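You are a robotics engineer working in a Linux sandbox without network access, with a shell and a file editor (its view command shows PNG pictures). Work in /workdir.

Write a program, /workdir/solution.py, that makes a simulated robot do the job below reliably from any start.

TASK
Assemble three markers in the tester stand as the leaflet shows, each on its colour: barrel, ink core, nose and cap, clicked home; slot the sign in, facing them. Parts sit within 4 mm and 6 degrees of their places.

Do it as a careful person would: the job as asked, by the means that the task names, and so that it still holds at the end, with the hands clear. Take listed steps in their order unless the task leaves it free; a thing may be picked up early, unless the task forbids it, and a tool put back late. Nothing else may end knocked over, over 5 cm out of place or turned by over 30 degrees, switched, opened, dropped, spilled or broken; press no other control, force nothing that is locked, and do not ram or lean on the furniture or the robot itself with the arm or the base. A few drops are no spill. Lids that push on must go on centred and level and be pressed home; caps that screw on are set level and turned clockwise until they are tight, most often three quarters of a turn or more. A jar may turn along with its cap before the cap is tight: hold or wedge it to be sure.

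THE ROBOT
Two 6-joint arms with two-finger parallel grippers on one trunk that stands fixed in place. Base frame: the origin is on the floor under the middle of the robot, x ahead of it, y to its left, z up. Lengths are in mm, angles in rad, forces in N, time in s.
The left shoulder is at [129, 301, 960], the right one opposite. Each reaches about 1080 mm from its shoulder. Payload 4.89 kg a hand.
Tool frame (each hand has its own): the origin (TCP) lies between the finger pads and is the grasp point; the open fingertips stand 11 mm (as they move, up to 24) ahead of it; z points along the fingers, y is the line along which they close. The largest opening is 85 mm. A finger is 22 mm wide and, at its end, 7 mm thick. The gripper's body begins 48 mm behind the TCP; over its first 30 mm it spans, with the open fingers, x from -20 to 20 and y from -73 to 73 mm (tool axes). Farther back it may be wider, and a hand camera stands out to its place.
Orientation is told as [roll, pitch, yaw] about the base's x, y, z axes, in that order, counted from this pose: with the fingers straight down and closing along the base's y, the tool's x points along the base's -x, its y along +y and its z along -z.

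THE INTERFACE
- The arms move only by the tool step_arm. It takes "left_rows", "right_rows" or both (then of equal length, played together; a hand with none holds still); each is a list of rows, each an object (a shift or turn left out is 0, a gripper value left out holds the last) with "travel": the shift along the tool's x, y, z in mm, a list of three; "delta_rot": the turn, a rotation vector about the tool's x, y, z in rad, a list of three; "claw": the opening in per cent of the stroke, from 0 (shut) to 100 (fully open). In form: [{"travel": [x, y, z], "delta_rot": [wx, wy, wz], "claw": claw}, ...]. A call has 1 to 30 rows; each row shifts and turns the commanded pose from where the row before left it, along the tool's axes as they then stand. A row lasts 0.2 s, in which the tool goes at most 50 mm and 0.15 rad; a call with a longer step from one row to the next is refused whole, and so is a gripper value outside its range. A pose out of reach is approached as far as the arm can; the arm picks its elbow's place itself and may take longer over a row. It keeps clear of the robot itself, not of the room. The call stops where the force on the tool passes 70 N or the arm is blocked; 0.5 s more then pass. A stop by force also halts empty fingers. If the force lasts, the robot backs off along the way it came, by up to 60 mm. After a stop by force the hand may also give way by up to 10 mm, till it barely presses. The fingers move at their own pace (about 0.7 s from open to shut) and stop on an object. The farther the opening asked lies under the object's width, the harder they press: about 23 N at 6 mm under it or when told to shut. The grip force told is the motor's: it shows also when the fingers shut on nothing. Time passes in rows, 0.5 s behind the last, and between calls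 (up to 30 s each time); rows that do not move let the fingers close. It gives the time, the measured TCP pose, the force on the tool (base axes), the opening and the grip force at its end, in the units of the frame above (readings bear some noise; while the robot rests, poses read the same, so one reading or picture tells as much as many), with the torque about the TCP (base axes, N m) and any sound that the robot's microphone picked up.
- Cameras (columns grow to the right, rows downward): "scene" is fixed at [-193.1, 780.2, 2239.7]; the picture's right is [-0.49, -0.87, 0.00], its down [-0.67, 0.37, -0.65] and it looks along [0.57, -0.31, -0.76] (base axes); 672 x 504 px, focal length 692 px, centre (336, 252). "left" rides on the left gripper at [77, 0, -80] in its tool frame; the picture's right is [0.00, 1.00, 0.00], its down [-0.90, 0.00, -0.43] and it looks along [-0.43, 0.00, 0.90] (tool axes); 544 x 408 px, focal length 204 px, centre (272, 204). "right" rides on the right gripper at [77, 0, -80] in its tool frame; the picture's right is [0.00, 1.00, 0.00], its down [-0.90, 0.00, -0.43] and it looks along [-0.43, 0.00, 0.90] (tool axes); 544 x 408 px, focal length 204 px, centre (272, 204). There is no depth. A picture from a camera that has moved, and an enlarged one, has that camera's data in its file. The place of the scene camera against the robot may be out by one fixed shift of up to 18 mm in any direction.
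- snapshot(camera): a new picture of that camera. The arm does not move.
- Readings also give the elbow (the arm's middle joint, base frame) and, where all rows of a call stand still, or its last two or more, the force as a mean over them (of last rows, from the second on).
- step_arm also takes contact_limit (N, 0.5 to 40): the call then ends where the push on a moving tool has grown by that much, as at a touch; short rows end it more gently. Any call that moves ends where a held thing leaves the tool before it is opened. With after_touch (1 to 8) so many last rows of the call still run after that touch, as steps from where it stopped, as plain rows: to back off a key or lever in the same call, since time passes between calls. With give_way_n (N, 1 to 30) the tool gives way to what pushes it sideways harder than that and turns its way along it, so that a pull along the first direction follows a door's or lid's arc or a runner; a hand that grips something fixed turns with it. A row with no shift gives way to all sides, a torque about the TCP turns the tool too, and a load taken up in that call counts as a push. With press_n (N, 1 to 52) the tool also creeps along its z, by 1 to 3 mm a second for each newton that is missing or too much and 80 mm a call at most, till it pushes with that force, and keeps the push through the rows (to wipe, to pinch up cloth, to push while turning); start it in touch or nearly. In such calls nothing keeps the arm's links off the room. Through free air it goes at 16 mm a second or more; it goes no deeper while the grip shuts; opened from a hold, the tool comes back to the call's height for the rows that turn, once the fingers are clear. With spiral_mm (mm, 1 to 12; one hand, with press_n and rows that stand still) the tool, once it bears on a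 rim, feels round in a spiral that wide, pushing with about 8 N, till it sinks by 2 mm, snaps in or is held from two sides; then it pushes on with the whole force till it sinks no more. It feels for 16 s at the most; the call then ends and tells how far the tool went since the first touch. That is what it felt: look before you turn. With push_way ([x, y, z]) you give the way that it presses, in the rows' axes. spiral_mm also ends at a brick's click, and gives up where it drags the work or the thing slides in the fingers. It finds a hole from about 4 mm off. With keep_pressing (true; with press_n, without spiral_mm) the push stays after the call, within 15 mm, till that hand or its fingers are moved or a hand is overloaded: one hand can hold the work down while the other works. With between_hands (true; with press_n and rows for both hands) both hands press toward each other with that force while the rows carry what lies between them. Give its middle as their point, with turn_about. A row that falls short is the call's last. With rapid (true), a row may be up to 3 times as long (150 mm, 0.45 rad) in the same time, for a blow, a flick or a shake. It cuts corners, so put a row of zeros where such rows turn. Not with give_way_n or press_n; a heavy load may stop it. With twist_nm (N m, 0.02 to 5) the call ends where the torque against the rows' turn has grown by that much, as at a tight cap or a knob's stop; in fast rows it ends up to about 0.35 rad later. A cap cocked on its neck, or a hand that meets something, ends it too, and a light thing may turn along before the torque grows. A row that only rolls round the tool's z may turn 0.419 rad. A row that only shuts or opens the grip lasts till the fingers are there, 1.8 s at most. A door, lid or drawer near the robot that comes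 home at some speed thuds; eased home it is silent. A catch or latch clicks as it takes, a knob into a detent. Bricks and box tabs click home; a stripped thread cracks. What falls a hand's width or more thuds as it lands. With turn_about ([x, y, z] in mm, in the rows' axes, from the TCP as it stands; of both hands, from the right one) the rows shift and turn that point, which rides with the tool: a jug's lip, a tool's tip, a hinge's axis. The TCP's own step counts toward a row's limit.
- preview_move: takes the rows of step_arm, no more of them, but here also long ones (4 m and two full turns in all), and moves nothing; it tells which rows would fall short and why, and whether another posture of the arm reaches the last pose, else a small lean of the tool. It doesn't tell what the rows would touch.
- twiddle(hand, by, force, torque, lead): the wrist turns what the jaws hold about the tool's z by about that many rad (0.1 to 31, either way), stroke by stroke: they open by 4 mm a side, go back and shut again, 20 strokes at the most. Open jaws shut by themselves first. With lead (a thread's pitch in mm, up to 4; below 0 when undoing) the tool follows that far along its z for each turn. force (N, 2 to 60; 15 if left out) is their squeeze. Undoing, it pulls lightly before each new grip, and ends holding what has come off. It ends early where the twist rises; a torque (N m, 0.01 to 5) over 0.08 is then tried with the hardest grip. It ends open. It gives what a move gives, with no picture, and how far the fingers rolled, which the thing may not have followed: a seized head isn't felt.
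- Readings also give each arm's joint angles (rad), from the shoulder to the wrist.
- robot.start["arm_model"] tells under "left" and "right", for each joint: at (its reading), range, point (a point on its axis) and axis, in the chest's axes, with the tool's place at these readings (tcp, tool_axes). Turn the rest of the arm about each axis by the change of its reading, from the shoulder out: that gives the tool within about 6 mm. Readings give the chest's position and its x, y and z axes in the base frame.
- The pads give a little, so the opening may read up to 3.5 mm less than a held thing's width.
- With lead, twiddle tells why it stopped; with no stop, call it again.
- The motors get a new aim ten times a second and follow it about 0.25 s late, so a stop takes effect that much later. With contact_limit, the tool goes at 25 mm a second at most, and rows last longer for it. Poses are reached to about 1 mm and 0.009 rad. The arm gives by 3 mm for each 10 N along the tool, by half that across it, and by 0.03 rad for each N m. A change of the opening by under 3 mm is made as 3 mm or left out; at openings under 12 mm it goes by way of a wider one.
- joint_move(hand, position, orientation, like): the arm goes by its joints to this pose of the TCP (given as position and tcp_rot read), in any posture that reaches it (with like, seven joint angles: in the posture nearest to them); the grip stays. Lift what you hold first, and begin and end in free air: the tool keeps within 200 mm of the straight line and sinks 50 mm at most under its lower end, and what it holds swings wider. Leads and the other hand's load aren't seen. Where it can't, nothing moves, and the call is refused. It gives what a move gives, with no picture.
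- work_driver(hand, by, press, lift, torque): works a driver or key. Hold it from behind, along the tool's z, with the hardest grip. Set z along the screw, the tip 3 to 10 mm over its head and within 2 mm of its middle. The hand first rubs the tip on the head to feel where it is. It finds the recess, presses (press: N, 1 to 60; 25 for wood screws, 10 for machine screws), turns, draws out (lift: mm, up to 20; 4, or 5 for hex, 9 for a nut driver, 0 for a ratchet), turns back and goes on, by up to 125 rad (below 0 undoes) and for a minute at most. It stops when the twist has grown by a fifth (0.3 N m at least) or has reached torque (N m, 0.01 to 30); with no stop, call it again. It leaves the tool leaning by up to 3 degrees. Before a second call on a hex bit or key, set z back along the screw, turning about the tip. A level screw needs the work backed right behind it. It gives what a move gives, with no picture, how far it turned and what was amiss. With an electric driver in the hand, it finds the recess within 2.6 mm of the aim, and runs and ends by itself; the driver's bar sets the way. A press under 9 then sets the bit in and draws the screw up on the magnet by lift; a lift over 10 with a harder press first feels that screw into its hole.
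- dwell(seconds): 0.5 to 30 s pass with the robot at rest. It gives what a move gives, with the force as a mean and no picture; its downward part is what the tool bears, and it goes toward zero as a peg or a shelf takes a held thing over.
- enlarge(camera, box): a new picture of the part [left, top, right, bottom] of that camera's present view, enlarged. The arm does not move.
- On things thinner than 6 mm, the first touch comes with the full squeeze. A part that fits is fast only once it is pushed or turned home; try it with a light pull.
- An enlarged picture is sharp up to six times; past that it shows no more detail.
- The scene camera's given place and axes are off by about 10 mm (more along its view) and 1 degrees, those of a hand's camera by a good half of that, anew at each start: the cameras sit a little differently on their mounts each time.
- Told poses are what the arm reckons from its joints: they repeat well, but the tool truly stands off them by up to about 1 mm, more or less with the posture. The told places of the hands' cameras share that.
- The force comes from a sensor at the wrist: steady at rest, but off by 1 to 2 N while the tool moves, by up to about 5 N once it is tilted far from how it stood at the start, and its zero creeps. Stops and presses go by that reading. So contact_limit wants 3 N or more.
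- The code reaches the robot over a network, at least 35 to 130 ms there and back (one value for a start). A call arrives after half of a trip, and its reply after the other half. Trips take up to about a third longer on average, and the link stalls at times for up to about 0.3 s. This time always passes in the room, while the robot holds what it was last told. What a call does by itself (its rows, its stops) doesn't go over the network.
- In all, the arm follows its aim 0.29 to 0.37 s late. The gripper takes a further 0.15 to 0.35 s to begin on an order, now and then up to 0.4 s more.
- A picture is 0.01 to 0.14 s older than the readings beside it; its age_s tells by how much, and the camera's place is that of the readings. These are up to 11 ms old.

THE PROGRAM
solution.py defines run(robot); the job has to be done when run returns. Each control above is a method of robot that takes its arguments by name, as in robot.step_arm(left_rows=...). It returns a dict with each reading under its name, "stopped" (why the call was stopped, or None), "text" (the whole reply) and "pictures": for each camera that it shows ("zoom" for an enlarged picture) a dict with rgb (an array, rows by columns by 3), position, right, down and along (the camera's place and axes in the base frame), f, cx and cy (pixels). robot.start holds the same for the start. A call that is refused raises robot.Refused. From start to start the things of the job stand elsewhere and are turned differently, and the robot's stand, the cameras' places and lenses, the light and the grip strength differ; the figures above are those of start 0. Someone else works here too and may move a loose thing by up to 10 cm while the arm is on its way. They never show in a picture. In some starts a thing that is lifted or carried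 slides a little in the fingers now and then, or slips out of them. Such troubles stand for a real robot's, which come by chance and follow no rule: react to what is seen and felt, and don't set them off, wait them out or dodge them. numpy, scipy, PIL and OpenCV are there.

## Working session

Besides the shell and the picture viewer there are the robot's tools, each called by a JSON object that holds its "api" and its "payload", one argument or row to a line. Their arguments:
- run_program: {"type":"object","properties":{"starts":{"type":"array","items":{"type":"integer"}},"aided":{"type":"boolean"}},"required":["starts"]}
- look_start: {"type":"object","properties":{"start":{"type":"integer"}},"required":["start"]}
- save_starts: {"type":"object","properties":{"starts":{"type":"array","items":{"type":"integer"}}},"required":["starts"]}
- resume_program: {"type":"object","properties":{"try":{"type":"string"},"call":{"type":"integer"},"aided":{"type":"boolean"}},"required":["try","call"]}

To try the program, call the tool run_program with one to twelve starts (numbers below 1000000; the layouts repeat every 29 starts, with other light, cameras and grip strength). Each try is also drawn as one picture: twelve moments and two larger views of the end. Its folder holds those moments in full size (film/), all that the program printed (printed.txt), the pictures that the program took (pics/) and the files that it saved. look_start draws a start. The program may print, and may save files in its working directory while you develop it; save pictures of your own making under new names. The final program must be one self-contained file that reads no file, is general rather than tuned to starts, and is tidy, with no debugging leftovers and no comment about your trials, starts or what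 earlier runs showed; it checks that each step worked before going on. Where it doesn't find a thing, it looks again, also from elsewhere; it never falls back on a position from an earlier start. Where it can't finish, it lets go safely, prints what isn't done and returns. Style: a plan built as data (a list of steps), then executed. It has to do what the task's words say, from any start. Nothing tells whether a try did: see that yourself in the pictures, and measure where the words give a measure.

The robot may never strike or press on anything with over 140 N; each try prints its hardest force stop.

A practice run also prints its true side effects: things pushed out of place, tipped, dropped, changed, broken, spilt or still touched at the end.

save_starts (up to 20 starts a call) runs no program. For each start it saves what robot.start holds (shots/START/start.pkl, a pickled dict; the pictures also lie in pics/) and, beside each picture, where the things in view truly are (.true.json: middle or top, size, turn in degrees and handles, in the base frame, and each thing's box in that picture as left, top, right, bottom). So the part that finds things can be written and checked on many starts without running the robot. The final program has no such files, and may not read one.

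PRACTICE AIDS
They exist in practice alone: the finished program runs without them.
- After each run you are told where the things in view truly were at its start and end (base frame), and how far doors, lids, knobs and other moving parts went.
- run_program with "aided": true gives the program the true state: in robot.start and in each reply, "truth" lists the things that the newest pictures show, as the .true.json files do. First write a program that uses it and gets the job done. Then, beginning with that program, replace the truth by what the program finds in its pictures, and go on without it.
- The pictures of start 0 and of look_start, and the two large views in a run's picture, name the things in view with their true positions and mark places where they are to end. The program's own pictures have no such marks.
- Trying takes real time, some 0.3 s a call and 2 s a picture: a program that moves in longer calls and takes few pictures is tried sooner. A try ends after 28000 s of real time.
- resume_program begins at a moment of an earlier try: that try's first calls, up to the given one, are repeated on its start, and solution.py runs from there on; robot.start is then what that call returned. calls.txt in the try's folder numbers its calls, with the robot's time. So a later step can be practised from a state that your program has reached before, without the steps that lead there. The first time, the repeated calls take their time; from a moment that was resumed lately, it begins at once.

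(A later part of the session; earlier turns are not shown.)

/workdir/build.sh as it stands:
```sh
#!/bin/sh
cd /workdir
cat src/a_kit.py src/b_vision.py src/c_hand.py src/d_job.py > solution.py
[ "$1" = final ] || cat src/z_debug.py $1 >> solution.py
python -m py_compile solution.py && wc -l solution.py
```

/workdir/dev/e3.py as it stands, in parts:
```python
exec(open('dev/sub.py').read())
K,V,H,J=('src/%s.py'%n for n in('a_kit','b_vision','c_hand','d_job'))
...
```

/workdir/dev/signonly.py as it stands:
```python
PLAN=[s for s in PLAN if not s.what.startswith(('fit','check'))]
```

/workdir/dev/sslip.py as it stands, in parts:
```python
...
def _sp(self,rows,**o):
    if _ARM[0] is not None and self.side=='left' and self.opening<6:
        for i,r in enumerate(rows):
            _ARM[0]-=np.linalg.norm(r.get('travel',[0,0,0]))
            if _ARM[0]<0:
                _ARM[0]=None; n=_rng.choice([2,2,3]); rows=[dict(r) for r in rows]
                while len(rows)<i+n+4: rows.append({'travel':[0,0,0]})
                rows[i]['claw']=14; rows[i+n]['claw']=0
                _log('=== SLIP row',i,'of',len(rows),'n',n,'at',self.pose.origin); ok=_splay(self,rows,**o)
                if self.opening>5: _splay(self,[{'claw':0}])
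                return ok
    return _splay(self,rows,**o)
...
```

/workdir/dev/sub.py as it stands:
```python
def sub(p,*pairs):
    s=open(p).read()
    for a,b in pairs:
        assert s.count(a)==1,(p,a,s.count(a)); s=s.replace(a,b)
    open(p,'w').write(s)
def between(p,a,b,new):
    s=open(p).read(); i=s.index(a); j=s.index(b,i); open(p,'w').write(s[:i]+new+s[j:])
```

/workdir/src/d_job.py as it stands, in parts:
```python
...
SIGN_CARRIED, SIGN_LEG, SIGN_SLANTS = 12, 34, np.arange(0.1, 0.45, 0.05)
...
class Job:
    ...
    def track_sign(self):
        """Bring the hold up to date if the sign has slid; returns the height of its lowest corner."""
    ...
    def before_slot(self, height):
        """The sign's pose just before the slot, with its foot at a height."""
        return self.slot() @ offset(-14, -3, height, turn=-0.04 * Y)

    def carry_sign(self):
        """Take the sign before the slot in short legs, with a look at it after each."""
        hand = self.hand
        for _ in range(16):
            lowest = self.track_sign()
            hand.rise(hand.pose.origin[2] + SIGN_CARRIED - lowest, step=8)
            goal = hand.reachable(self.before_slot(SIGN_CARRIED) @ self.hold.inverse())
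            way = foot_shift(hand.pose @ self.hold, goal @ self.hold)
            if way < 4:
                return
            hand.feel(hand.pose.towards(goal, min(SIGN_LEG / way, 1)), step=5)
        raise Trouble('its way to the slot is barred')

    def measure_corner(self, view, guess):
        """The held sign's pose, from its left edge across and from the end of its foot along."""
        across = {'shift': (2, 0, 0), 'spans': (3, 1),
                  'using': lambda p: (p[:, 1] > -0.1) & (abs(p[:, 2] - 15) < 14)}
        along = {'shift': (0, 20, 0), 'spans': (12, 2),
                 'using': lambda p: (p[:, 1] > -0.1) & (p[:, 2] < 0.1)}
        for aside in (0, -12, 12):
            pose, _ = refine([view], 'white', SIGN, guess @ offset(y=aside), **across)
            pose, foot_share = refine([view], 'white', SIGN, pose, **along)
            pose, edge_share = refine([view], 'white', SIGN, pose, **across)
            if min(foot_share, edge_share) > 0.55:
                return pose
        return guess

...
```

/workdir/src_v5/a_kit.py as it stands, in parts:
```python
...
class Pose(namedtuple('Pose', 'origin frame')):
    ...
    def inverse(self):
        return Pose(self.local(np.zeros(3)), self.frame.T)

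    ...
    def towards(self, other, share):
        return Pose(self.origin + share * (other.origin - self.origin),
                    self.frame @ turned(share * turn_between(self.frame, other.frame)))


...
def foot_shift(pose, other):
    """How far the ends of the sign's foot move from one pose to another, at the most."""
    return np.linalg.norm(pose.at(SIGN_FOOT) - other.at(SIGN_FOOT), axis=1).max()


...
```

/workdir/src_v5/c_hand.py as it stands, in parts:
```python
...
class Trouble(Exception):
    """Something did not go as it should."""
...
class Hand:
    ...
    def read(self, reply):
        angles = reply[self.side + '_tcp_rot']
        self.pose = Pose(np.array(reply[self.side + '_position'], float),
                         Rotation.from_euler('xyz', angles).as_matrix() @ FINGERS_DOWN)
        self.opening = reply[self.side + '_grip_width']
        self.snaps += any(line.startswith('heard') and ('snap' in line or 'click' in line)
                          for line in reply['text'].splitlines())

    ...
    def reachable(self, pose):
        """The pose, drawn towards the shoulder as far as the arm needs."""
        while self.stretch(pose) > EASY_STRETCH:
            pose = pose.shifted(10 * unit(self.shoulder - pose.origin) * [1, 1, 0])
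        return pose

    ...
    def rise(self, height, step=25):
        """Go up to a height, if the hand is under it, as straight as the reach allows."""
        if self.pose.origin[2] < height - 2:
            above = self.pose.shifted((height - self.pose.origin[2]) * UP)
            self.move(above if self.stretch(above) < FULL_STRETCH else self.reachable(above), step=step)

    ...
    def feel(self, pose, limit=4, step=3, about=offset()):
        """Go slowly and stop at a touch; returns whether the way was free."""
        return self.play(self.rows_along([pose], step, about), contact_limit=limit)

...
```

```bash
cd /workdir; for s in 106 110 55 19; do echo "#### $s"; grep -E '===' runs/035_start$s/log.txt | cut -c1-200; grep -nE 'SLIP' runs/035_start$s/log.txt | tail -1 | cut -d: -f1 | while read n; do echo ...; sed -n "$((n-4)),$((n+10))p" runs/035_start$s/log.txt | cut -c1-200; done; done
```

```text
#### 106
  55.1 #32 === SLIP row 2 of 9 n 3 at [943.2 527.9 899.2]
  86.3 #58 === READY slid True err [ 0. -1.  1.] tilt 2 hold [  0. -20. 147.]
  90.2 #59 === BACK to 297
  90.2 #59 === ARM 28.506709658372348
  92.5 #61 === SLIP row 0 of 7 n 3 at [920.1 524.  968.3]
...
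  90.2 #60    look 24 watch_sign
  90.2 #60     refine watch yellow d [ -0.   -14.44 -15.75] roll -0.2 share 0.96 rival 0.40 1.2s err [-0. -0. -0.]
  90.2 #60    track_sign lowest -3.3 slid True
  90.2 #61       TRUTH tester sign [925.0, 460.0, 897.0] 4 -90.0
  92.5 #61 === SLIP row 0 of 7 n 3 at [920.1 524.  968.3]
  92.5 #62       TRUTH red marker barrel [866.0, 450.0, 797.0] 8 -90.0
  92.5 #62       TRUTH green ink core [865.0, 530.0, 800.0] 8 -90.0
  92.5 #62       TRUTH tester sign [882.0, 479.0, 823.0] 36 -91.0
  94.6 #62    feel True err [0.17 0.13 0.47] F [-0.1 -0.5 -0.2] w 0.0
  95.5 #63    grip 0 w 0.0 f 20.0
  97.0 #64    grip 25 w 24.8 f 0.1
 108.5 #69    look 25 measure_sign
 111.1 #71    look 26 measure_sign
 111.1 #71     refine measure_sign yellow d [-4.61 10.05  8.7 ] deg [ 0.4  -4.62  0.11] share 0.07 at [941.16 330.51 772.29]
 113.4 #73    look 27 overview
#### 110
  59.2 #35 === SLIP row 3 of 9 n 2 at [942.5 578.  899.3]
  90.7 #61 === READY slid True err [-0.  0.  1.] tilt 2 hold [ -0. -20. 147.]
  94.0 #62 === BACK to 257
  94.0 #62 === ARM 14.324863117145258
  94.0 #63 === SLIP row 2 of 8 n 2 at [936.3 537.1 952.4]
 122.7 #87 === READY slid True err [0. 1. 1.] tilt 3 hold [ -0. -21. 146.]
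 126.1 #88 === BACK to 257
 126.1 #88 === ARM 0.28697391224310254
 126.1 #89 === SLIP row 0 of 7 n 2 at [935.7 536.6 951.8]
 154.2 #113 === READY slid True err [-0.  0.  1.] tilt 2 hold [ -0. -20. 146.]
 157.7 #114 === BACK to 257
 157.7 #114 === ARM 23.70738652005132
 157.7 #115 === SLIP row 4 of 10 n 2 at [936.2 538.2 952.3]
 185.3 #137 === READY slid True err [ 1. -1. -2.] tilt 2 hold [ -0. -18. 149.]
 188.8 #138 === BACK to 257
 188.8 #138 === ARM 97.4210215688535
 193.6 #143 === SLIP row 6 of 13 n 3 at [931.6 471.5 955.8]
...
 193.6 #142    feel True err [ 0.04 -0.18  0.28] F [-0.6 -0.4 -0.7] w 2.9
 193.6 #143    look 61 watch_sign
 193.6 #143     refine watch yellow d [0.   3.61 0.15] roll -0.0 share 0.71 rival 0.00 0.7s err [ 0.  2. -2.]
 193.6 #143    track_sign lowest 13.3 slid True
 193.6 #143 === SLIP row 6 of 13 n 3 at [931.6 471.5 955.8]
 193.6 #144       TRUTH red marker barrel [866.0, 501.0, 797.0] 7 -90.0
 193.6 #144       TRUTH green ink core [865.0, 580.0, 800.0] 8 -90.0
 193.6 #144       TRUTH tester sign [895.0, 578.0, 807.0] 90 180.0
 197.5 #144    feel True err [-0.25  0.57 -0.05] F [-0.3 -0.2 -1. ] w 0.0
 198.4 #145    grip 0 w 0.0 f 23.4
 199.9 #146    grip 25 w 24.8 f 0.1
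 211.8 #151    look 62 measure_sign
 214.3 #153    look 63 measure_sign
 214.3 #153     refine measure_sign yellow d [-4.29  6.89  9.24] deg [ 0.18 -9.57  5.76] share 0.04 at [941.28 377.91 773.02]
 216.3 #155    look 64 overview
#### 55
  56.8 #35 === SLIP row 3 of 10 n 3 at [892.9 528.3 899.9]
  96.9 #67 === READY slid True err [1. 0. 1.] tilt 2 hold [ -0. -20. 147.]
 100.7 #68 === BACK to 297
 100.7 #68 === ARM 148.5479411596964
 113.0 #79 === SLIP row 0 of 7 n 3 at [882.2 399.7 966.1]
...
 113.0 #78    feel True err [ 0.1   0.55 -0.5 ] F [-0.2  1.2  1.1] w 2.8
 113.0 #79    look 29 watch_sign
 113.0 #79     refine watch yellow d [-0.   -0.26  0.25] roll -0.0 share 0.91 rival 0.00 1.0s err [1. 1. 0.]
 113.0 #79    track_sign lowest 11.2 slid True
 113.0 #79 === SLIP row 0 of 7 n 3 at [882.2 399.7 966.1]
 113.0 #80       TRUTH tester sign [976.0, 440.0, 762.0] 99 -60.0
 115.5 #80    feel True err [ 0.31 -0.66  0.63] F [0.  1.8 1.5] w 0.0
 116.3 #81    grip 0 w 0.0 f 23.9
 117.8 #82    grip 25 w 24.8 f 0.0
 129.2 #87    look 30 measure_sign
 131.7 #89    look 31 measure_sign
 131.7 #89     refine measure_sign yellow d [-14.01 -12.91   4.9 ] deg [-0.6   0.9   8.82] share 0.04 at [882.6  307.99 768.41]
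 133.7 #91    look 32 overview
 136.5 #93    look 33 measure_sign
 139.0 #95    look 34 measure_sign
#### 19
  60.3 #36 === SLIP row 1 of 9 n 2 at [942.1 526.8 899.6]
  91.3 #62 === READY slid True err [-1.  4. 12.] tilt 2 hold [ -0. -27. 147.]
  95.1 #63 === BACK to 297
  95.1 #63 === ARM 128.59158540281084
 104.3 #71 === SLIP row 0 of 7 n 2 at [922.2 415.1 965.2]
 139.8 #95 === READY slid True err [-0. -1. -1.] tilt 2 hold [  0. -25. 147.]
 144.0 #96 === BACK to 297
 144.0 #96 === ARM 17.499995422585894
 144.0 #97 === SLIP row 3 of 9 n 2 at [939.8 522.6 953. ]
 175.8 #123 === READY slid True err [-0.  0.  0.] tilt 2 hold [  0. -21. 147.]
 179.6 #124 === BACK to 297
 179.6 #124 === ARM 116.48694568370078
 187.0 #131 === SLIP row 3 of 9 n 2 at [933.3 424.  951.4]
 215.3 #152 === READY slid True err [ 0. -0.  1.] tilt 2 hold [  0. -20. 147.]
 219.1 #153 === BACK to 297
 219.1 #153 === ARM 33.47862779948038
 221.3 #155 === SLIP row 1 of 7 n 2 at [920.4 524.2 969.4]
...
 219.1 #154    look 64 watch_sign
 219.1 #154     refine watch yellow d [ -0.    -6.33 -16.99] roll -0.1 share 0.90 rival 0.49 0.9s err [-0.  1. -2.]
 219.1 #154    track_sign lowest -5.0 slid True
 219.1 #155       TRUTH tester sign [924.0, 468.0, 897.0] 3 -90.0
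 221.3 #155 === SLIP row 1 of 7 n 2 at [920.4 524.2 969.4]
 221.3 #156       TRUTH red marker barrel [865.0, 450.0, 797.0] 9 -90.0
 221.3 #156       TRUTH green ink core [865.0, 530.0, 800.0] 8 -90.0
 221.3 #156       TRUTH tester sign [881.0, 470.0, 823.0] 36 -92.0
 223.4 #156    feel True err [-0.6   0.07  0.18] F [ 1.  -0.6  0.8] w 0.0
 224.3 #157    grip 0 w 0.0 f 18.3
 225.8 #158    grip 25 w 24.8 f 0.0
 237.4 #163    look 65 measure_sign
 240.0 #165    look 66 measure_sign
 240.0 #165     refine measure_sign yellow d [-4.29 10.37  8.72] deg [ 0.25 -4.7   0.12] share 0.08 at [941.13 330.73 771.9 ]
 242.1 #167    look 67 overview
```

View /workdir/runs/035_start106/film.png

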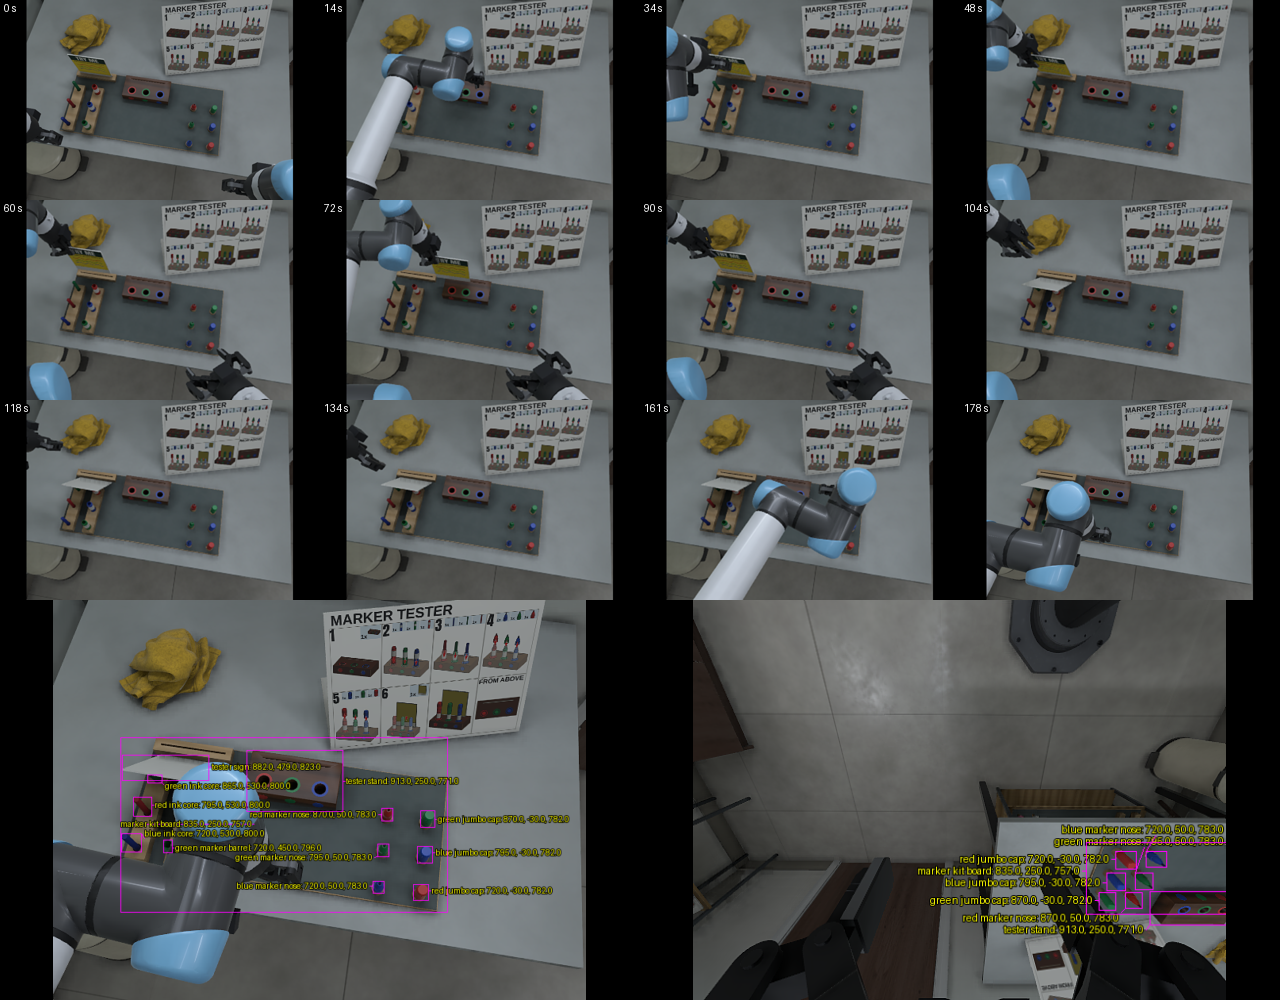

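```bash
cd /workdir; cat > /tmp/e.py <<'EOF'
exec(open('dev/sub.py').read())
between('src/d_job.py','    def carry_sign(self):','    def measure_corner(', '''    def carry_sign(self):
        """Take the sign before the slot in short legs, with a look at it after each."""
        hand = self.hand
        for _ in range(24):
            sag = SIGN_CARRIED - self.track_sign()
            goal = hand.reachable(self.before_slot(SIGN_CARRIED) @ self.hold.inverse())
            way = foot_shift(hand.pose @ self.hold, goal @ self.hold)
            if way < 4:
                return
            if sag > 4:
                hand.rise(hand.pose.origin[2] + sag, step=8)
            else:
                hand.feel(hand.pose.towards(goal, min(SIGN_LEG / way, 1)), step=5)
        raise Trouble('its way to the slot is barred')

''')
sub('dev/sslip.py',('_rng.choice([2,2,3])','_rng.choice([2,2,2])'))
EOF
python /tmp/e.py; ./build.sh "dev/sslip.py dev/signonly.py"
```

```text
1634 solution.py
```

{"api": "run_program", "payload": {
  "starts": [106,110,55,19],
  "aided": true
}}

```text
start 106: the program ran to its end; ended at 403 s after 299 calls; force stops 0; side effects: none; picture: runs/036_start106/film.png
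truly, at the start (base frame, mm): red marker barrel middle [870.0, 450.0, 796.0], turned -90.0 degrees; red ink core middle [795.0, 530.0, 800.0], turned -90.0 degrees; green marker barrel middle [720.0, 450.0, 796.0], turned -90.0 degrees; green ink core middle [870.0, 530.0, 800.0], turned -90.0 degrees; blue marker barrel middle [795.0, 450.0, 796.0], turned -90.0 degrees; blue ink core middle [720.0, 530.0, 800.0], turned -90.0 degrees; tester sign middle [946.0, 477.0, 844.0], turned -90.0 degrees; red marker nose middle [870.0, 50.0, 783.0], turned -90.0 degrees; red jumbo cap middle [720.0, -30.0, 782.0], turned -90.0 degrees; green marker nose middle [795.0, 50.0, 783.0], turned -90.0 degrees; green jumbo cap middle [870.0, -30.0, 782.0], turned -90.0 degrees; blue marker nose middle [720.0, 50.0, 783.0], turned -90.0 degrees; blue jumbo cap middle [795.0, -30.0, 782.0], turned -90.0 degrees; marker kit board middle [835.0, 250.0, 757.0], turned -90.0 degrees
truly, at the end (base frame, mm): red marker barrel middle [870.0, 450.0, 796.0], turned -90.0 degrees; red ink core middle [795.0, 530.0, 800.0], turned -90.0 degrees; green marker barrel middle [720.0, 450.0, 796.0], turned -90.0 degrees; green ink core middle [870.0, 530.0, 800.0], turned -90.0 degrees; blue marker barrel middle [795.0, 450.0, 796.0], turned -90.0 degrees; blue ink core middle [720.0, 530.0, 800.0], turned -90.0 degrees; tester sign middle [945.0, 262.0, 867.0], turned -90.0 degrees; red marker nose middle [870.0, 50.0, 783.0], turned -90.0 degrees; red jumbo cap middle [720.0, -30.0, 782.0], turned -90.0 degrees; green marker nose middle [795.0, 50.0, 783.0], turned -90.0 degrees; green jumbo cap middle [870.0, -30.0, 782.0], turned -90.0 degrees; blue marker nose middle [720.0, 50.0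, 783.0], turned -90.0 degrees; blue jumbo cap middle [795.0, -30.0, 782.0], turned -90.0 degrees; marker kit board middle [835.0, 250.0, 757.0], turned -90.0 degrees; tester stand middle [913.0, 250.0, 771.0], turned -90.0 degrees
The sign slipped in the fingers.
Could not slot the sign in: it is nowhere to be seen standing.
Not done: slot the sign in.

start 110: the program ran to its end; ended at 317 s after 241 calls; force stops 0; side effects: none; picture: runs/036_start110/film.png
truly, at the start (base frame, mm): red marker barrel middle [870.0, 500.0, 796.0], turned -90.0 degrees; red ink core middle [795.0, 580.0, 800.0], turned -90.0 degrees; green marker barrel middle [720.0, 500.0, 796.0], turned -90.0 degrees; green ink core middle [870.0, 580.0, 800.0], turned -90.0 degrees; blue marker barrel middle [795.0, 500.0, 796.0], turned -90.0 degrees; blue ink core middle [720.0, 580.0, 800.0], turned -90.0 degrees; tester sign middle [946.0, 527.0, 844.0], turned -90.0 degrees; red marker nose middle [870.0, 100.0, 783.0], turned -90.0 degrees; red jumbo cap middle [720.0, 20.0, 782.0], turned -90.0 degrees; green marker nose middle [795.0, 100.0, 783.0], turned -90.0 degrees; green jumbo cap middle [870.0, 20.0, 782.0], turned -90.0 degrees; blue marker nose middle [720.0, 100.0, 783.0], turned -90.0 degrees; blue jumbo cap middle [795.0, 20.0, 782.0], turned -90.0 degrees; marker kit board middle [835.0, 300.0, 757.0], turned -90.0 degrees
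truly, at the end (base frame, mm): red marker barrel middle [870.0, 500.0, 796.0], turned -90.0 degrees; red ink core middle [795.0, 580.0, 800.0], turned -90.0 degrees; green marker barrel middle [720.0, 500.0, 796.0], turned -90.0 degrees; green ink core middle [870.0, 580.0, 800.0], turned -90.0 degrees; blue marker barrel middle [795.0, 500.0, 796.0], turned -90.0 degrees; blue ink core middle [720.0, 580.0, 800.0], turned -90.0 degrees; tester sign middle [944.0, 301.0, 854.0], turned -90.0 degrees; red marker nose middle [870.0, 100.0, 783.0], turned -90.0 degrees; red jumbo cap middle [720.0, 20.0, 782.0], turned -90.0 degrees; green marker nose middle [795.0, 100.0, 783.0], turned -90.0 degrees; green jumbo cap middle [870.0, 20.0, 782.0], turned -90.0 degrees; blue marker nose middle [720.0, 100.0, 783.0], turned -90.0 degrees; blue jumbo cap middle [795.0, 20.0, 782.0], turned -90.0 degrees; marker kit board middle [835.0, 300.0, 757.0], turned -90.0 degrees; tester stand middle [913.0, 300.0, 771.0], turned -90.0 degrees
All steps done.

start 55: the program ran to its end; ended at 291 s after 224 calls; force stops 0; side effects: none; picture: runs/036_start55/film.png
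truly, at the start (base frame, mm): red marker barrel middle [820.0, 450.0, 796.0], turned -90.0 degrees; red ink core middle [745.0, 530.0, 800.0], turned -90.0 degrees; green marker barrel middle [670.0, 450.0, 796.0], turned -90.0 degrees; green ink core middle [820.0, 530.0, 800.0], turned -90.0 degrees; blue marker barrel middle [745.0, 450.0, 796.0], turned -90.0 degrees; blue ink core middle [670.0, 530.0, 800.0], turned -90.0 degrees; tester sign middle [896.0, 477.0, 844.0], turned -90.0 degrees; red marker nose middle [820.0, 50.0, 783.0], turned -90.0 degrees; red jumbo cap middle [670.0, -30.0, 782.0], turned -90.0 degrees; green marker nose middle [745.0, 50.0, 783.0], turned -90.0 degrees; green jumbo cap middle [820.0, -30.0, 782.0], turned -90.0 degrees; blue marker nose middle [670.0, 50.0, 783.0], turned -90.0 degrees; blue jumbo cap middle [745.0, -30.0, 782.0], turned -90.0 degrees; marker kit board middle [785.0, 250.0, 757.0], turned -90.0 degrees
truly, at the end (base frame, mm): red marker barrel middle [820.0, 450.0, 796.0], turned -90.0 degrees; red ink core middle [745.0, 530.0, 800.0], turned -90.0 degrees; green marker barrel middle [670.0, 450.0, 796.0], turned -90.0 degrees; green ink core middle [820.0, 530.0, 800.0], turned -90.0 degrees; blue marker barrel middle [745.0, 450.0, 796.0], turned -90.0 degrees; blue ink core middle [670.0, 530.0, 800.0], turned -90.0 degrees; tester sign middle [895.0, 251.0, 854.0], turned -90.0 degrees; red marker nose middle [820.0, 50.0, 783.0], turned -90.0 degrees; red jumbo cap middle [670.0, -30.0, 782.0], turned -90.0 degrees; green marker nose middle [745.0, 50.0, 783.0], turned -90.0 degrees; green jumbo cap middle [820.0, -30.0, 782.0], turned -90.0 degrees; blue marker nose middle [670.0, 50.0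, 783.0], turned -90.0 degrees; blue jumbo cap middle [745.0, -30.0, 782.0], turned -90.0 degrees; marker kit board middle [785.0, 250.0, 757.0], turned -90.0 degrees; tester stand middle [863.0, 250.0, 771.0], turned -90.0 degrees
All steps done.

start 19: the program ran to its end; ended at 316 s after 231 calls; force stops 0; side effects: none; picture: runs/036_start19/film.png
truly, at the start (base frame, mm): red marker barrel middle [870.0, 450.0, 796.0], turned -90.0 degrees; red ink core middle [795.0, 530.0, 800.0], turned -90.0 degrees; green marker barrel middle [720.0, 450.0, 796.0], turned -90.0 degrees; green ink core middle [870.0, 530.0, 800.0], turned -90.0 degrees; blue marker barrel middle [795.0, 450.0, 796.0], turned -90.0 degrees; blue ink core middle [720.0, 530.0, 800.0], turned -90.0 degrees; tester sign middle [946.0, 477.0, 844.0], turned -90.0 degrees; red marker nose middle [870.0, 50.0, 783.0], turned -90.0 degrees; red jumbo cap middle [720.0, -30.0, 782.0], turned -90.0 degrees; green marker nose middle [795.0, 50.0, 783.0], turned -90.0 degrees; green jumbo cap middle [870.0, -30.0, 782.0], turned -90.0 degrees; blue marker nose middle [720.0, 50.0, 783.0], turned -90.0 degrees; blue jumbo cap middle [795.0, -30.0, 782.0], turned -90.0 degrees
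truly, at the end (base frame, mm): red marker barrel middle [870.0, 450.0, 796.0], turned -90.0 degrees; red ink core middle [795.0, 530.0, 800.0], turned -90.0 degrees; green marker barrel middle [720.0, 450.0, 796.0], turned -90.0 degrees; green ink core middle [870.0, 530.0, 800.0], turned -90.0 degrees; blue marker barrel middle [795.0, 450.0, 796.0], turned -90.0 degrees; blue ink core middle [720.0, 530.0, 800.0], turned -90.0 degrees; tester sign middle [944.0, 250.0, 854.0], turned -90.0 degrees; red marker nose middle [870.0, 50.0, 783.0], turned -90.0 degrees; red jumbo cap middle [720.0, -30.0, 782.0], turned -90.0 degrees; green marker nose middle [795.0, 50.0, 783.0], turned -90.0 degrees; green jumbo cap middle [870.0, -30.0, 782.0], turned -90.0 degrees; blue marker nose middle [720.0, 50.0, 783.0], turned -90.0 degrees; blue jumbo cap middle [795.0, -30.0, 782.0], turned -90.0 degrees; marker kit board middle [835.0, 250.0, 757.0], turned -90.0 degrees; tester stand middle [913.0, 250.0, 771.0], turned -90.0 degrees
All steps done.
```

```bash
cd /workdir; grep -c SLIP runs/036_*/log.txt; s=106; grep -nE 'SLIP' runs/036_start$s/log.txt | tail -1 | cut -d: -f1 | while read n; do sed -n "$((n-8)),$((n+50))p" runs/036_start$s/log.txt | cut -c1-200; done; for s in 110 55 19; do echo "## $s"; grep -E 'lower_sign|lowering' runs/036_start$s/log.txt; done
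```

```text
runs/036_start106/log.txt:7
runs/036_start110/log.txt:7
runs/036_start19/log.txt:7
runs/036_start55/log.txt:7
 297.2 #223    look 105 watch_sign
 297.2 #223     refine watch yellow d [-0.    1.84 -1.49] roll -0.2 share 0.78 rival 0.40 0.9s err [ 0.  2. -1.]
 297.2 #223    track_sign lowest 11.5 slid False
 297.2 #224    look 106 hover_sign
 297.2 #224     refine hover_sign black d [ 0.29  0.23 -0.  ] deg [ 0.  0. -0.] share 1.00 at [946.02 320.8  793.57]
 297.2 #224     refine measure_corner white d [ 0.  0. -0.] deg [-0.  0. -0.] share 1.00 at [930.39 317.93 805.29]
 297.2 #224     refine measure_corner white d [ 0.   -0.01  0.  ] deg [-0.  0.  0.] share 1.00 at [930.39 317.92 805.29]
 297.2 #224     refine measure_corner white d [-0.  0. -0.] deg [-0.  0. -0.] share 1.00 at [930.39 317.92 805.29]
 297.2 #224 === SLIP row 1 of 7 n 2 at [924.8 297.7 952. ]
 297.2 #225       TRUTH tester sign [945.0, 259.0, 869.0] 7 -90.0
 306.1 #229    settle err [0.2  0.25 0.13] deg [0.14 0.11 0.14] stretch 796
 306.1 #230       TRUTH tester sign [945.0, 259.0, 867.0] 7 -90.0
 307.4 #230    feel False err [ 0.11 -0.15  4.9 ] F [-0.4 -0.2 -0.1] w 3.2
 307.4 #231    look 107 watch_sign
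 307.4 #231     refine watch yellow d [ -0.     8.81 -21.58] roll -4.2 share 0.96 rival 0.47 1.5s err [-1.  2. -0.]
 307.4 #231    track_sign lowest -25.6 slid True
 307.4 #231    lower_sign False foot -25.6
 307.4 #232    look 108 watch_sign
 307.4 #232     refine watch yellow d [-0.   -0.11 -0.07] roll 0.1 share 0.96 rival 0.47 1.5s err [-1.  2. -0.]
 307.4 #232    track_sign lowest -25.6 slid True
 307.4 #233       TRUTH tester sign [945.0, 262.0, 867.0] 13 -90.0
 310.2 #233    TEXT ['stopped in row 7 (left hand): the held thing left the tool; the commanded pose is now the measured one']
 311.1 #234    grip 0 w 0.0 f 20.5
 312.4 #235    grip 25 w 24.8 f 0.1
 324.1 #240    look 109 measure_sign
 326.7 #242    look 110 measure_sign
 326.7 #242     refine measure_sign yellow d [-13.15   6.32   9.51] deg [-0.1   2.03  9.81] share 0.27 at [932.59 326.88 773.07]
 328.8 #244    look 111 overview
 331.2 #246    look 112 measure_sign
 333.8 #248    look 113 measure_sign
 333.8 #248     refine measure_sign yellow d [ -4.58  -5.88 -18.51] deg [-0.44  2.39 20.06] share 0.06 at [1029.32  615.67  735.24]
 337.5 #250    look 114 overview
 339.9 #252    look 115 measure_sign
 342.5 #254    look 116 measure_sign
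 342.5 #254     refine measure_sign yellow d [10.29 -0.02  2.55] deg [ 0.02  2.21 -5.01] share 0.27 at [920.02 325.57 790.19]
 345.2 #256    look 117 overview
 348.0 #258    look 118 overview
 349.9 #260    look 119 measure_sign
 352.5 #262    look 120 measure_sign
 352.5 #262     refine measure_sign yellow d [-23.53 -11.05   6.54] deg [-0.23  5.84 10.98] share 0.18 at [921.49 309.03 794.03]
 355.1 #264    look 121 overview
 357.2 #266    look 122 overview
 360.5 #268    look 123 measure_sign
 363.1 #270    look 124 measure_sign
 363.1 #270     refine measure_sign yellow d [-5.13 -0.52 16.81] deg [ 0.09 -1.71 -1.61] share 0.27 at [908.3  345.35 803.29]
 365.2 #272    look 125 overview
 367.6 #274    look 126 measure_sign
 370.2 #276    look 127 measure_sign
 370.2 #276     refine measure_sign yellow d [ 3.91 -1.38  1.96] deg [ 0.41 -0.7   1.61] share 0.11 at [1045.08  621.88  755.76]
 372.5 #278    look 128 overview
 374.5 #280    look 129 overview
 376.9 #282    look 130 overview
 379.3 #284    look 131 overview
 382.3 #286    look 132 overview
 386.9 #288    look 133 overview
 390.4 #290    look 134 overview
 392.6 #292    look 135 overview
 394.8 #294    look 136 overview
 397.2 #296    look 137 overview
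## 110
 271.1 #207 === ARM lowering 26.937179804751374
 296.7 #230    lower_sign True foot -30.6
## 55
 257.0 #201 === ARM lowering 49.23796875043632
 270.8 #213    lower_sign True foot -31.5
## 19
 279.7 #208 === ARM lowering 53.955195428673406
 294.4 #220    lower_sign True foot -31.3
```

```bash
cd /workdir; ./build.sh
```

```text
1593 solution.py
```

{"api": "run_program", "payload": {
  "starts": [103,120,121,122,123,124,125,126],
  "aided": true
}}

```text
start 103: the program ran to its end; ended at 585 s after 355 calls; force stops 0; side effects: none; picture: runs/037_start103/film.png
truly, at the start (base frame, mm): red marker barrel middle [820.0, 500.0, 796.0], turned -90.0 degrees; red ink core middle [745.0, 580.0, 800.0], turned -90.0 degrees; green marker barrel middle [670.0, 500.0, 796.0], turned -90.0 degrees; green ink core middle [820.0, 580.0, 800.0], turned -90.0 degrees; blue marker barrel middle [745.0, 500.0, 796.0], turned -90.0 degrees; blue ink core middle [670.0, 580.0, 800.0], turned -90.0 degrees; tester sign middle [896.0, 527.0, 844.0], turned -90.0 degrees; red marker nose middle [820.0, 100.0, 783.0], turned -90.0 degrees; red jumbo cap middle [670.0, 20.0, 782.0], turned -90.0 degrees; green marker nose middle [745.0, 100.0, 783.0], turned -90.0 degrees; green jumbo cap middle [820.0, 20.0, 782.0], turned -90.0 degrees; blue marker nose middle [670.0, 100.0, 783.0], turned -90.0 degrees; blue jumbo cap middle [745.0, 20.0, 782.0], turned -90.0 degrees
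truly, at the end (base frame, mm): red marker barrel middle [845.0, 358.0, 806.0], turned -90.0 degrees; red ink core middle [845.0, 358.0, 814.0], turned -89.0 degrees; green marker barrel middle [845.0, 300.0, 806.0], turned -91.0 degrees; green ink core middle [845.0, 300.0, 814.0], turned -90.0 degrees; blue marker barrel middle [845.0, 242.0, 806.0], turned -91.0 degrees; blue ink core middle [845.0, 242.0, 814.0], turned -91.0 degrees; tester sign middle [894.0, 301.0, 854.0], turned -90.0 degrees; red marker nose middle [845.0, 358.0, 863.0], turned -75.0 degrees; red jumbo cap middle [845.0, 358.0, 876.0], turned -107.0 degrees; green marker nose middle [845.0, 300.0, 863.0], turned -90.0 degrees; green jumbo cap middle [845.0, 300.0, 876.0], turned -104.0 degrees; blue marker nose middle [845.0, 242.0, 863.0], turned -75.0 degrees; blue jumbo cap middle [845.0, 242.0, 876.0], turned -101.0 degrees; marker kit board middle [785.0, 300.0, 757.0], turned -90.0 degrees; tester stand middle [863.0, 300.0, 771.0], turned -90.0 degrees
All steps done.

start 120: the program ran to its end; ended at 804 s after 542 calls; force stops 0; side effects: none; picture: runs/037_start120/film.png
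truly, at the start (base frame, mm): red marker barrel middle [820.0, 450.0, 796.0], turned -90.0 degrees; red ink core middle [745.0, 530.0, 800.0], turned -90.0 degrees; green marker barrel middle [670.0, 450.0, 796.0], turned -90.0 degrees; green ink core middle [820.0, 530.0, 800.0], turned -90.0 degrees; blue marker barrel middle [745.0, 450.0, 796.0], turned -90.0 degrees; blue ink core middle [670.0, 530.0, 800.0], turned -90.0 degrees; tester sign middle [896.0, 477.0, 844.0], turned -90.0 degrees; red marker nose middle [820.0, 50.0, 783.0], turned -90.0 degrees; red jumbo cap middle [670.0, -30.0, 782.0], turned -90.0 degrees; green marker nose middle [745.0, 50.0, 783.0], turned -90.0 degrees; green jumbo cap middle [820.0, -30.0, 782.0], turned -90.0 degrees; blue marker nose middle [670.0, 50.0, 783.0], turned -90.0 degrees; blue jumbo cap middle [745.0, -30.0, 782.0], turned -90.0 degrees
truly, at the end (base frame, mm): red marker barrel middle [845.0, 308.0, 806.0], turned -90.0 degrees; red ink core middle [845.0, 308.0, 814.0], turned -90.0 degrees; green marker barrel middle [845.0, 250.0, 806.0], turned -90.0 degrees; green ink core middle [845.0, 250.0, 814.0], turned -90.0 degrees; blue marker barrel middle [845.0, 192.0, 806.0], turned -90.0 degrees; blue ink core middle [845.0, 192.0, 814.0], turned -90.0 degrees; tester sign middle [902.0, 488.0, 854.0], turned -90.0 degrees; red marker nose middle [845.0, 308.0, 863.0], turned -90.0 degrees; red jumbo cap middle [845.0, 308.0, 876.0], turned -90.0 degrees; green marker nose middle [845.0, 250.0, 863.0], turned -90.0 degrees; green jumbo cap middle [845.0, 250.0, 876.0], turned -90.0 degrees; blue marker nose middle [845.0, 192.0, 863.0], turned -90.0 degrees; blue jumbo cap middle [845.0, 192.0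, 876.0], turned -89.0 degrees; marker kit board middle [785.0, 250.0, 757.0], turned -90.0 degrees; tester stand middle [863.0, 250.0, 771.0], turned -90.0 degrees
Could not slot the sign in: it does not go into the slot.
Not done: slot the sign in.

start 121: the program ran to its end; ended at 596 s after 355 calls; force stops 0; side effects: none; picture: runs/037_start121/film.png
truly, at the start (base frame, mm): red marker barrel middle [870.0, 450.0, 796.0], turned -90.0 degrees; red ink core middle [795.0, 530.0, 800.0], turned -90.0 degrees; green marker barrel middle [720.0, 450.0, 796.0], turned -90.0 degrees; green ink core middle [870.0, 530.0, 800.0], turned -90.0 degrees; blue marker barrel middle [795.0, 450.0, 796.0], turned -90.0 degrees; blue ink core middle [720.0, 530.0, 800.0], turned -90.0 degrees; tester sign middle [946.0, 477.0, 844.0], turned -90.0 degrees; red marker nose middle [870.0, 50.0, 783.0], turned -90.0 degrees; red jumbo cap middle [720.0, -30.0, 782.0], turned -90.0 degrees; green marker nose middle [795.0, 50.0, 783.0], turned -90.0 degrees; green jumbo cap middle [870.0, -30.0, 782.0], turned -90.0 degrees; blue marker nose middle [720.0, 50.0, 783.0], turned -90.0 degrees; blue jumbo cap middle [795.0, -30.0, 782.0], turned -90.0 degrees
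truly, at the end (base frame, mm): red marker barrel middle [894.0, 308.0, 806.0], turned -90.0 degrees; red ink core middle [894.0, 307.0, 814.0], turned -91.0 degrees; green marker barrel middle [895.0, 250.0, 806.0], turned -90.0 degrees; green ink core middle [894.0, 250.0, 814.0], turned -90.0 degrees; blue marker barrel middle [895.0, 192.0, 806.0], turned -90.0 degrees; blue ink core middle [895.0, 192.0, 814.0], turned -90.0 degrees; tester sign middle [944.0, 251.0, 854.0], turned -90.0 degrees; red marker nose middle [894.0, 308.0, 863.0], turned -90.0 degrees; red jumbo cap middle [894.0, 308.0, 876.0], turned -89.0 degrees; green marker nose middle [895.0, 250.0, 863.0], turned -89.0 degrees; green jumbo cap middle [895.0, 250.0, 876.0], turned -90.0 degrees; blue marker nose middle [895.0, 192.0, 863.0], turned -90.0 degrees; blue jumbo cap middle [895.0, 192.0, 876.0], turned -90.0 degrees; marker kit board middle [835.0, 250.0, 757.0], turned -90.0 degrees; tester stand middle [913.0, 250.0, 771.0], turned -90.0 degrees
All steps done.

start 122: the program ran to its end; ended at 568 s after 351 calls; force stops 0; side effects: none; picture: runs/037_start122/film.png
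truly, at the start (base frame, mm): red marker barrel middle [820.0, 550.0, 796.0], turned -90.0 degrees; red ink core middle [745.0, 630.0, 800.0], turned -90.0 degrees; green marker barrel middle [670.0, 550.0, 796.0], turned -90.0 degrees; green ink core middle [820.0, 630.0, 800.0], turned -90.0 degrees; blue marker barrel middle [745.0, 550.0, 796.0], turned -90.0 degrees; blue ink core middle [670.0, 630.0, 800.0], turned -90.0 degrees; tester sign middle [896.0, 577.0, 844.0], turned -90.0 degrees; red marker nose middle [820.0, 150.0, 783.0], turned -90.0 degrees; red jumbo cap middle [670.0, 70.0, 782.0], turned -90.0 degrees; green marker nose middle [745.0, 150.0, 783.0], turned -90.0 degrees; green jumbo cap middle [820.0, 70.0, 782.0], turned -90.0 degrees; blue marker nose middle [670.0, 150.0, 783.0], turned -90.0 degrees; blue jumbo cap middle [745.0, 70.0, 782.0], turned -90.0 degrees; marker kit board middle [785.0, 350.0, 757.0], turned -90.0 degrees
truly, at the end (base frame, mm): red marker barrel middle [844.0, 409.0, 806.0], turned -90.0 degrees; red ink core middle [843.0, 409.0, 814.0], turned -90.0 degrees; green marker barrel middle [844.0, 350.0, 806.0], turned -90.0 degrees; green ink core middle [844.0, 350.0, 814.0], turned -91.0 degrees; blue marker barrel middle [845.0, 292.0, 806.0], turned -90.0 degrees; blue ink core middle [845.0, 292.0, 814.0], turned -90.0 degrees; tester sign middle [894.0, 351.0, 854.0], turned -90.0 degrees; red marker nose middle [844.0, 409.0, 863.0], turned -90.0 degrees; red jumbo cap middle [844.0, 409.0, 876.0], turned -90.0 degrees; green marker nose middle [844.0, 350.0, 863.0], turned -91.0 degrees; green jumbo cap middle [844.0, 350.0, 876.0], turned -91.0 degrees; blue marker nose middle [845.0,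 292.0, 863.0], turned -89.0 degrees; blue jumbo cap middle [845.0, 292.0, 876.0], turned -72.0 degrees; marker kit board middle [785.0, 350.0, 757.0], turned -90.0 degrees; tester stand middle [863.0, 350.0, 771.0], turned -90.0 degrees
All steps done.

start 123: the program ran to its end; ended at 586 s after 359 calls; force stops 0; side effects: none; picture: runs/037_start123/film.png
truly, at the start (base frame, mm): red marker barrel middle [870.0, 450.0, 796.0], turned -90.0 degrees; red ink core middle [795.0, 530.0, 800.0], turned -90.0 degrees; green marker barrel middle [720.0, 450.0, 796.0], turned -90.0 degrees; green ink core middle [870.0, 530.0, 800.0], turned -90.0 degrees; blue marker barrel middle [795.0, 450.0, 796.0], turned -90.0 degrees; blue ink core middle [720.0, 530.0, 800.0], turned -90.0 degrees; tester sign middle [946.0, 477.0, 844.0], turned -90.0 degrees; red marker nose middle [870.0, 50.0, 783.0], turned -90.0 degrees; red jumbo cap middle [720.0, -30.0, 782.0], turned -90.0 degrees; green marker nose middle [795.0, 50.0, 783.0], turned -90.0 degrees; green jumbo cap middle [870.0, -30.0, 782.0], turned -90.0 degrees; blue marker nose middle [720.0, 50.0, 783.0], turned -90.0 degrees; blue jumbo cap middle [795.0, -30.0, 782.0], turned -90.0 degrees
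truly, at the end (base frame, mm): red marker barrel middle [895.0, 308.0, 806.0], turned -90.0 degrees; red ink core middle [894.0, 309.0, 814.0], turned -90.0 degrees; green marker barrel middle [895.0, 250.0, 806.0], turned -90.0 degrees; green ink core middle [895.0, 249.0, 814.0], turned -90.0 degrees; blue marker barrel middle [894.0, 192.0, 806.0], turned -90.0 degrees; blue ink core middle [893.0, 192.0, 814.0], turned -90.0 degrees; tester sign middle [944.0, 251.0, 854.0], turned -90.0 degrees; red marker nose middle [895.0, 308.0, 863.0], turned -90.0 degrees; red jumbo cap middle [895.0, 308.0, 876.0], turned -91.0 degrees; green marker nose middle [895.0, 250.0, 863.0], turned -90.0 degrees; green jumbo cap middle [895.0, 250.0, 876.0], turned -91.0 degrees; blue marker nose middle [894.0, 192.0, 863.0], turned -90.0 degrees; blue jumbo cap middle [894.0, 192.0, 876.0], turned -90.0 degrees; marker kit board middle [835.0, 250.0, 757.0], turned -90.0 degrees; tester stand middle [913.0, 250.0, 771.0], turned -90.0 degrees
All steps done.

start 124: the program ran to its end; ended at 623 s after 381 calls; force stops 0; side effects: none; picture: runs/037_start124/film.png
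truly, at the start (base frame, mm): red marker barrel middle [820.0, 500.0, 796.0], turned -90.0 degrees; red ink core middle [745.0, 580.0, 800.0], turned -90.0 degrees; green marker barrel middle [670.0, 500.0, 796.0], turned -90.0 degrees; green ink core middle [820.0, 580.0, 800.0], turned -90.0 degrees; blue marker barrel middle [745.0, 500.0, 796.0], turned -90.0 degrees; blue ink core middle [670.0, 580.0, 800.0], turned -90.0 degrees; tester sign middle [896.0, 527.0, 844.0], turned -90.0 degrees; red marker nose middle [820.0, 100.0, 783.0], turned -90.0 degrees; red jumbo cap middle [670.0, 20.0, 782.0], turned -90.0 degrees; green marker nose middle [745.0, 100.0, 783.0], turned -90.0 degrees; green jumbo cap middle [820.0, 20.0, 782.0], turned -90.0 degrees; blue marker nose middle [670.0, 100.0, 783.0], turned -90.0 degrees; blue jumbo cap middle [745.0, 20.0, 782.0], turned -90.0 degrees
truly, at the end (base frame, mm): red marker barrel middle [845.0, 358.0, 806.0], turned -90.0 degrees; red ink core middle [844.0, 359.0, 814.0], turned -90.0 degrees; green marker barrel middle [845.0, 300.0, 806.0], turned -90.0 degrees; green ink core middle [844.0, 300.0, 814.0], turned -90.0 degrees; blue marker barrel middle [845.0, 242.0, 806.0], turned -90.0 degrees; blue ink core middle [844.0, 242.0, 814.0], turned -90.0 degrees; tester sign middle [895.0, 301.0, 854.0], turned -90.0 degrees; red marker nose middle [845.0, 358.0, 863.0], turned -90.0 degrees; red jumbo cap middle [845.0, 358.0, 876.0], turned -90.0 degrees; green marker nose middle [845.0, 300.0, 863.0], turned -90.0 degrees; green jumbo cap middle [845.0, 300.0, 876.0], turned -90.0 degrees; blue marker nose middle [845.0, 242.0, 863.0], turned -90.0 degrees; blue jumbo cap middle [845.0, 242.0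, 876.0], turned -90.0 degrees; marker kit board middle [785.0, 300.0, 757.0], turned -90.0 degrees; tester stand middle [863.0, 300.0, 771.0], turned -90.0 degrees
All steps done.

start 125: the program ran to its end; ended at 581 s after 342 calls; force stops 0; side effects: none; picture: runs/037_start125/film.png
truly, at the start (base frame, mm): red marker barrel middle [820.0, 500.0, 796.0], turned -90.0 degrees; red ink core middle [745.0, 580.0, 800.0], turned -90.0 degrees; green marker barrel middle [670.0, 500.0, 796.0], turned -90.0 degrees; green ink core middle [820.0, 580.0, 800.0], turned -90.0 degrees; blue marker barrel middle [745.0, 500.0, 796.0], turned -90.0 degrees; blue ink core middle [670.0, 580.0, 800.0], turned -90.0 degrees; tester sign middle [896.0, 527.0, 844.0], turned -90.0 degrees; red marker nose middle [820.0, 100.0, 783.0], turned -90.0 degrees; red jumbo cap middle [670.0, 20.0, 782.0], turned -90.0 degrees; green marker nose middle [745.0, 100.0, 783.0], turned -90.0 degrees; green jumbo cap middle [820.0, 20.0, 782.0], turned -90.0 degrees; blue marker nose middle [670.0, 100.0, 783.0], turned -90.0 degrees; blue jumbo cap middle [745.0, 20.0, 782.0], turned -90.0 degrees
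truly, at the end (base frame, mm): red marker barrel middle [845.0, 358.0, 806.0], turned -90.0 degrees; red ink core middle [845.0, 359.0, 814.0], turned -90.0 degrees; green marker barrel middle [845.0, 300.0, 806.0], turned -90.0 degrees; green ink core middle [845.0, 300.0, 814.0], turned -90.0 degrees; blue marker barrel middle [845.0, 242.0, 806.0], turned -90.0 degrees; blue ink core middle [845.0, 242.0, 814.0], turned -90.0 degrees; tester sign middle [896.0, 561.0, 856.0], turned -89.0 degrees; red marker nose middle [845.0, 358.0, 863.0], turned -90.0 degrees; red jumbo cap middle [845.0, 358.0, 876.0], turned -90.0 degrees; green marker nose middle [845.0, 300.0, 863.0], turned -90.0 degrees; green jumbo cap middle [845.0, 300.0, 876.0], turned -90.0 degrees; blue marker nose middle [845.0, 242.0, 863.0], turned -90.0 degrees; blue jumbo cap middle [845.0, 242.0, 876.0], turned -90.0 degrees; marker kit board middle [785.0, 300.0, 757.0], turned -90.0 degrees; tester stand middle [863.0, 300.0, 771.0], turned -90.0 degrees
Could not slot the sign in: the arm does not get to where it is sent.
Not done: slot the sign in.

start 126: the program ran to its end; ended at 595 s after 364 calls; force stops 0; side effects: none; picture: runs/037_start126/film.png
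truly, at the start (base frame, mm): red marker barrel middle [820.0, 450.0, 796.0], turned -90.0 degrees; red ink core middle [745.0, 530.0, 800.0], turned -90.0 degrees; green marker barrel middle [670.0, 450.0, 796.0], turned -90.0 degrees; green ink core middle [820.0, 530.0, 800.0], turned -90.0 degrees; blue marker barrel middle [745.0, 450.0, 796.0], turned -90.0 degrees; blue ink core middle [670.0, 530.0, 800.0], turned -90.0 degrees; tester sign middle [896.0, 477.0, 844.0], turned -90.0 degrees; red marker nose middle [820.0, 50.0, 783.0], turned -90.0 degrees; red jumbo cap middle [670.0, -30.0, 782.0], turned -90.0 degrees; green marker nose middle [745.0, 50.0, 783.0], turned -90.0 degrees; green jumbo cap middle [820.0, -30.0, 782.0], turned -90.0 degrees; blue marker nose middle [670.0, 50.0, 783.0], turned -90.0 degrees; blue jumbo cap middle [745.0, -30.0, 782.0], turned -90.0 degrees; marker kit board middle [785.0, 250.0, 757.0], turned -90.0 degrees
truly, at the end (base frame, mm): red marker barrel middle [844.0, 308.0, 806.0], turned -90.0 degrees; red ink core middle [844.0, 308.0, 814.0], turned -90.0 degrees; green marker barrel middle [844.0, 250.0, 806.0], turned -90.0 degrees; green ink core middle [843.0, 250.0, 814.0], turned -91.0 degrees; blue marker barrel middle [844.0, 192.0, 806.0], turned -90.0 degrees; blue ink core middle [844.0, 191.0, 814.0], turned -91.0 degrees; tester sign middle [894.0, 250.0, 854.0], turned -90.0 degrees; red marker nose middle [844.0, 308.0, 863.0], turned -90.0 degrees; red jumbo cap middle [844.0, 308.0, 876.0], turned -90.0 degrees; green marker nose middle [844.0, 250.0, 863.0], turned -91.0 degrees; green jumbo cap middle [844.0, 250.0, 876.0], turned -90.0 degrees; blue marker nose middle [844.0,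 192.0, 863.0], turned -90.0 degrees; blue jumbo cap middle [844.0, 192.0, 876.0], turned -89.0 degrees; marker kit board middle [785.0, 250.0, 757.0], turned -90.0 degrees; tester stand middle [863.0, 250.0, 771.0], turned -90.0 degrees
All steps done.
```

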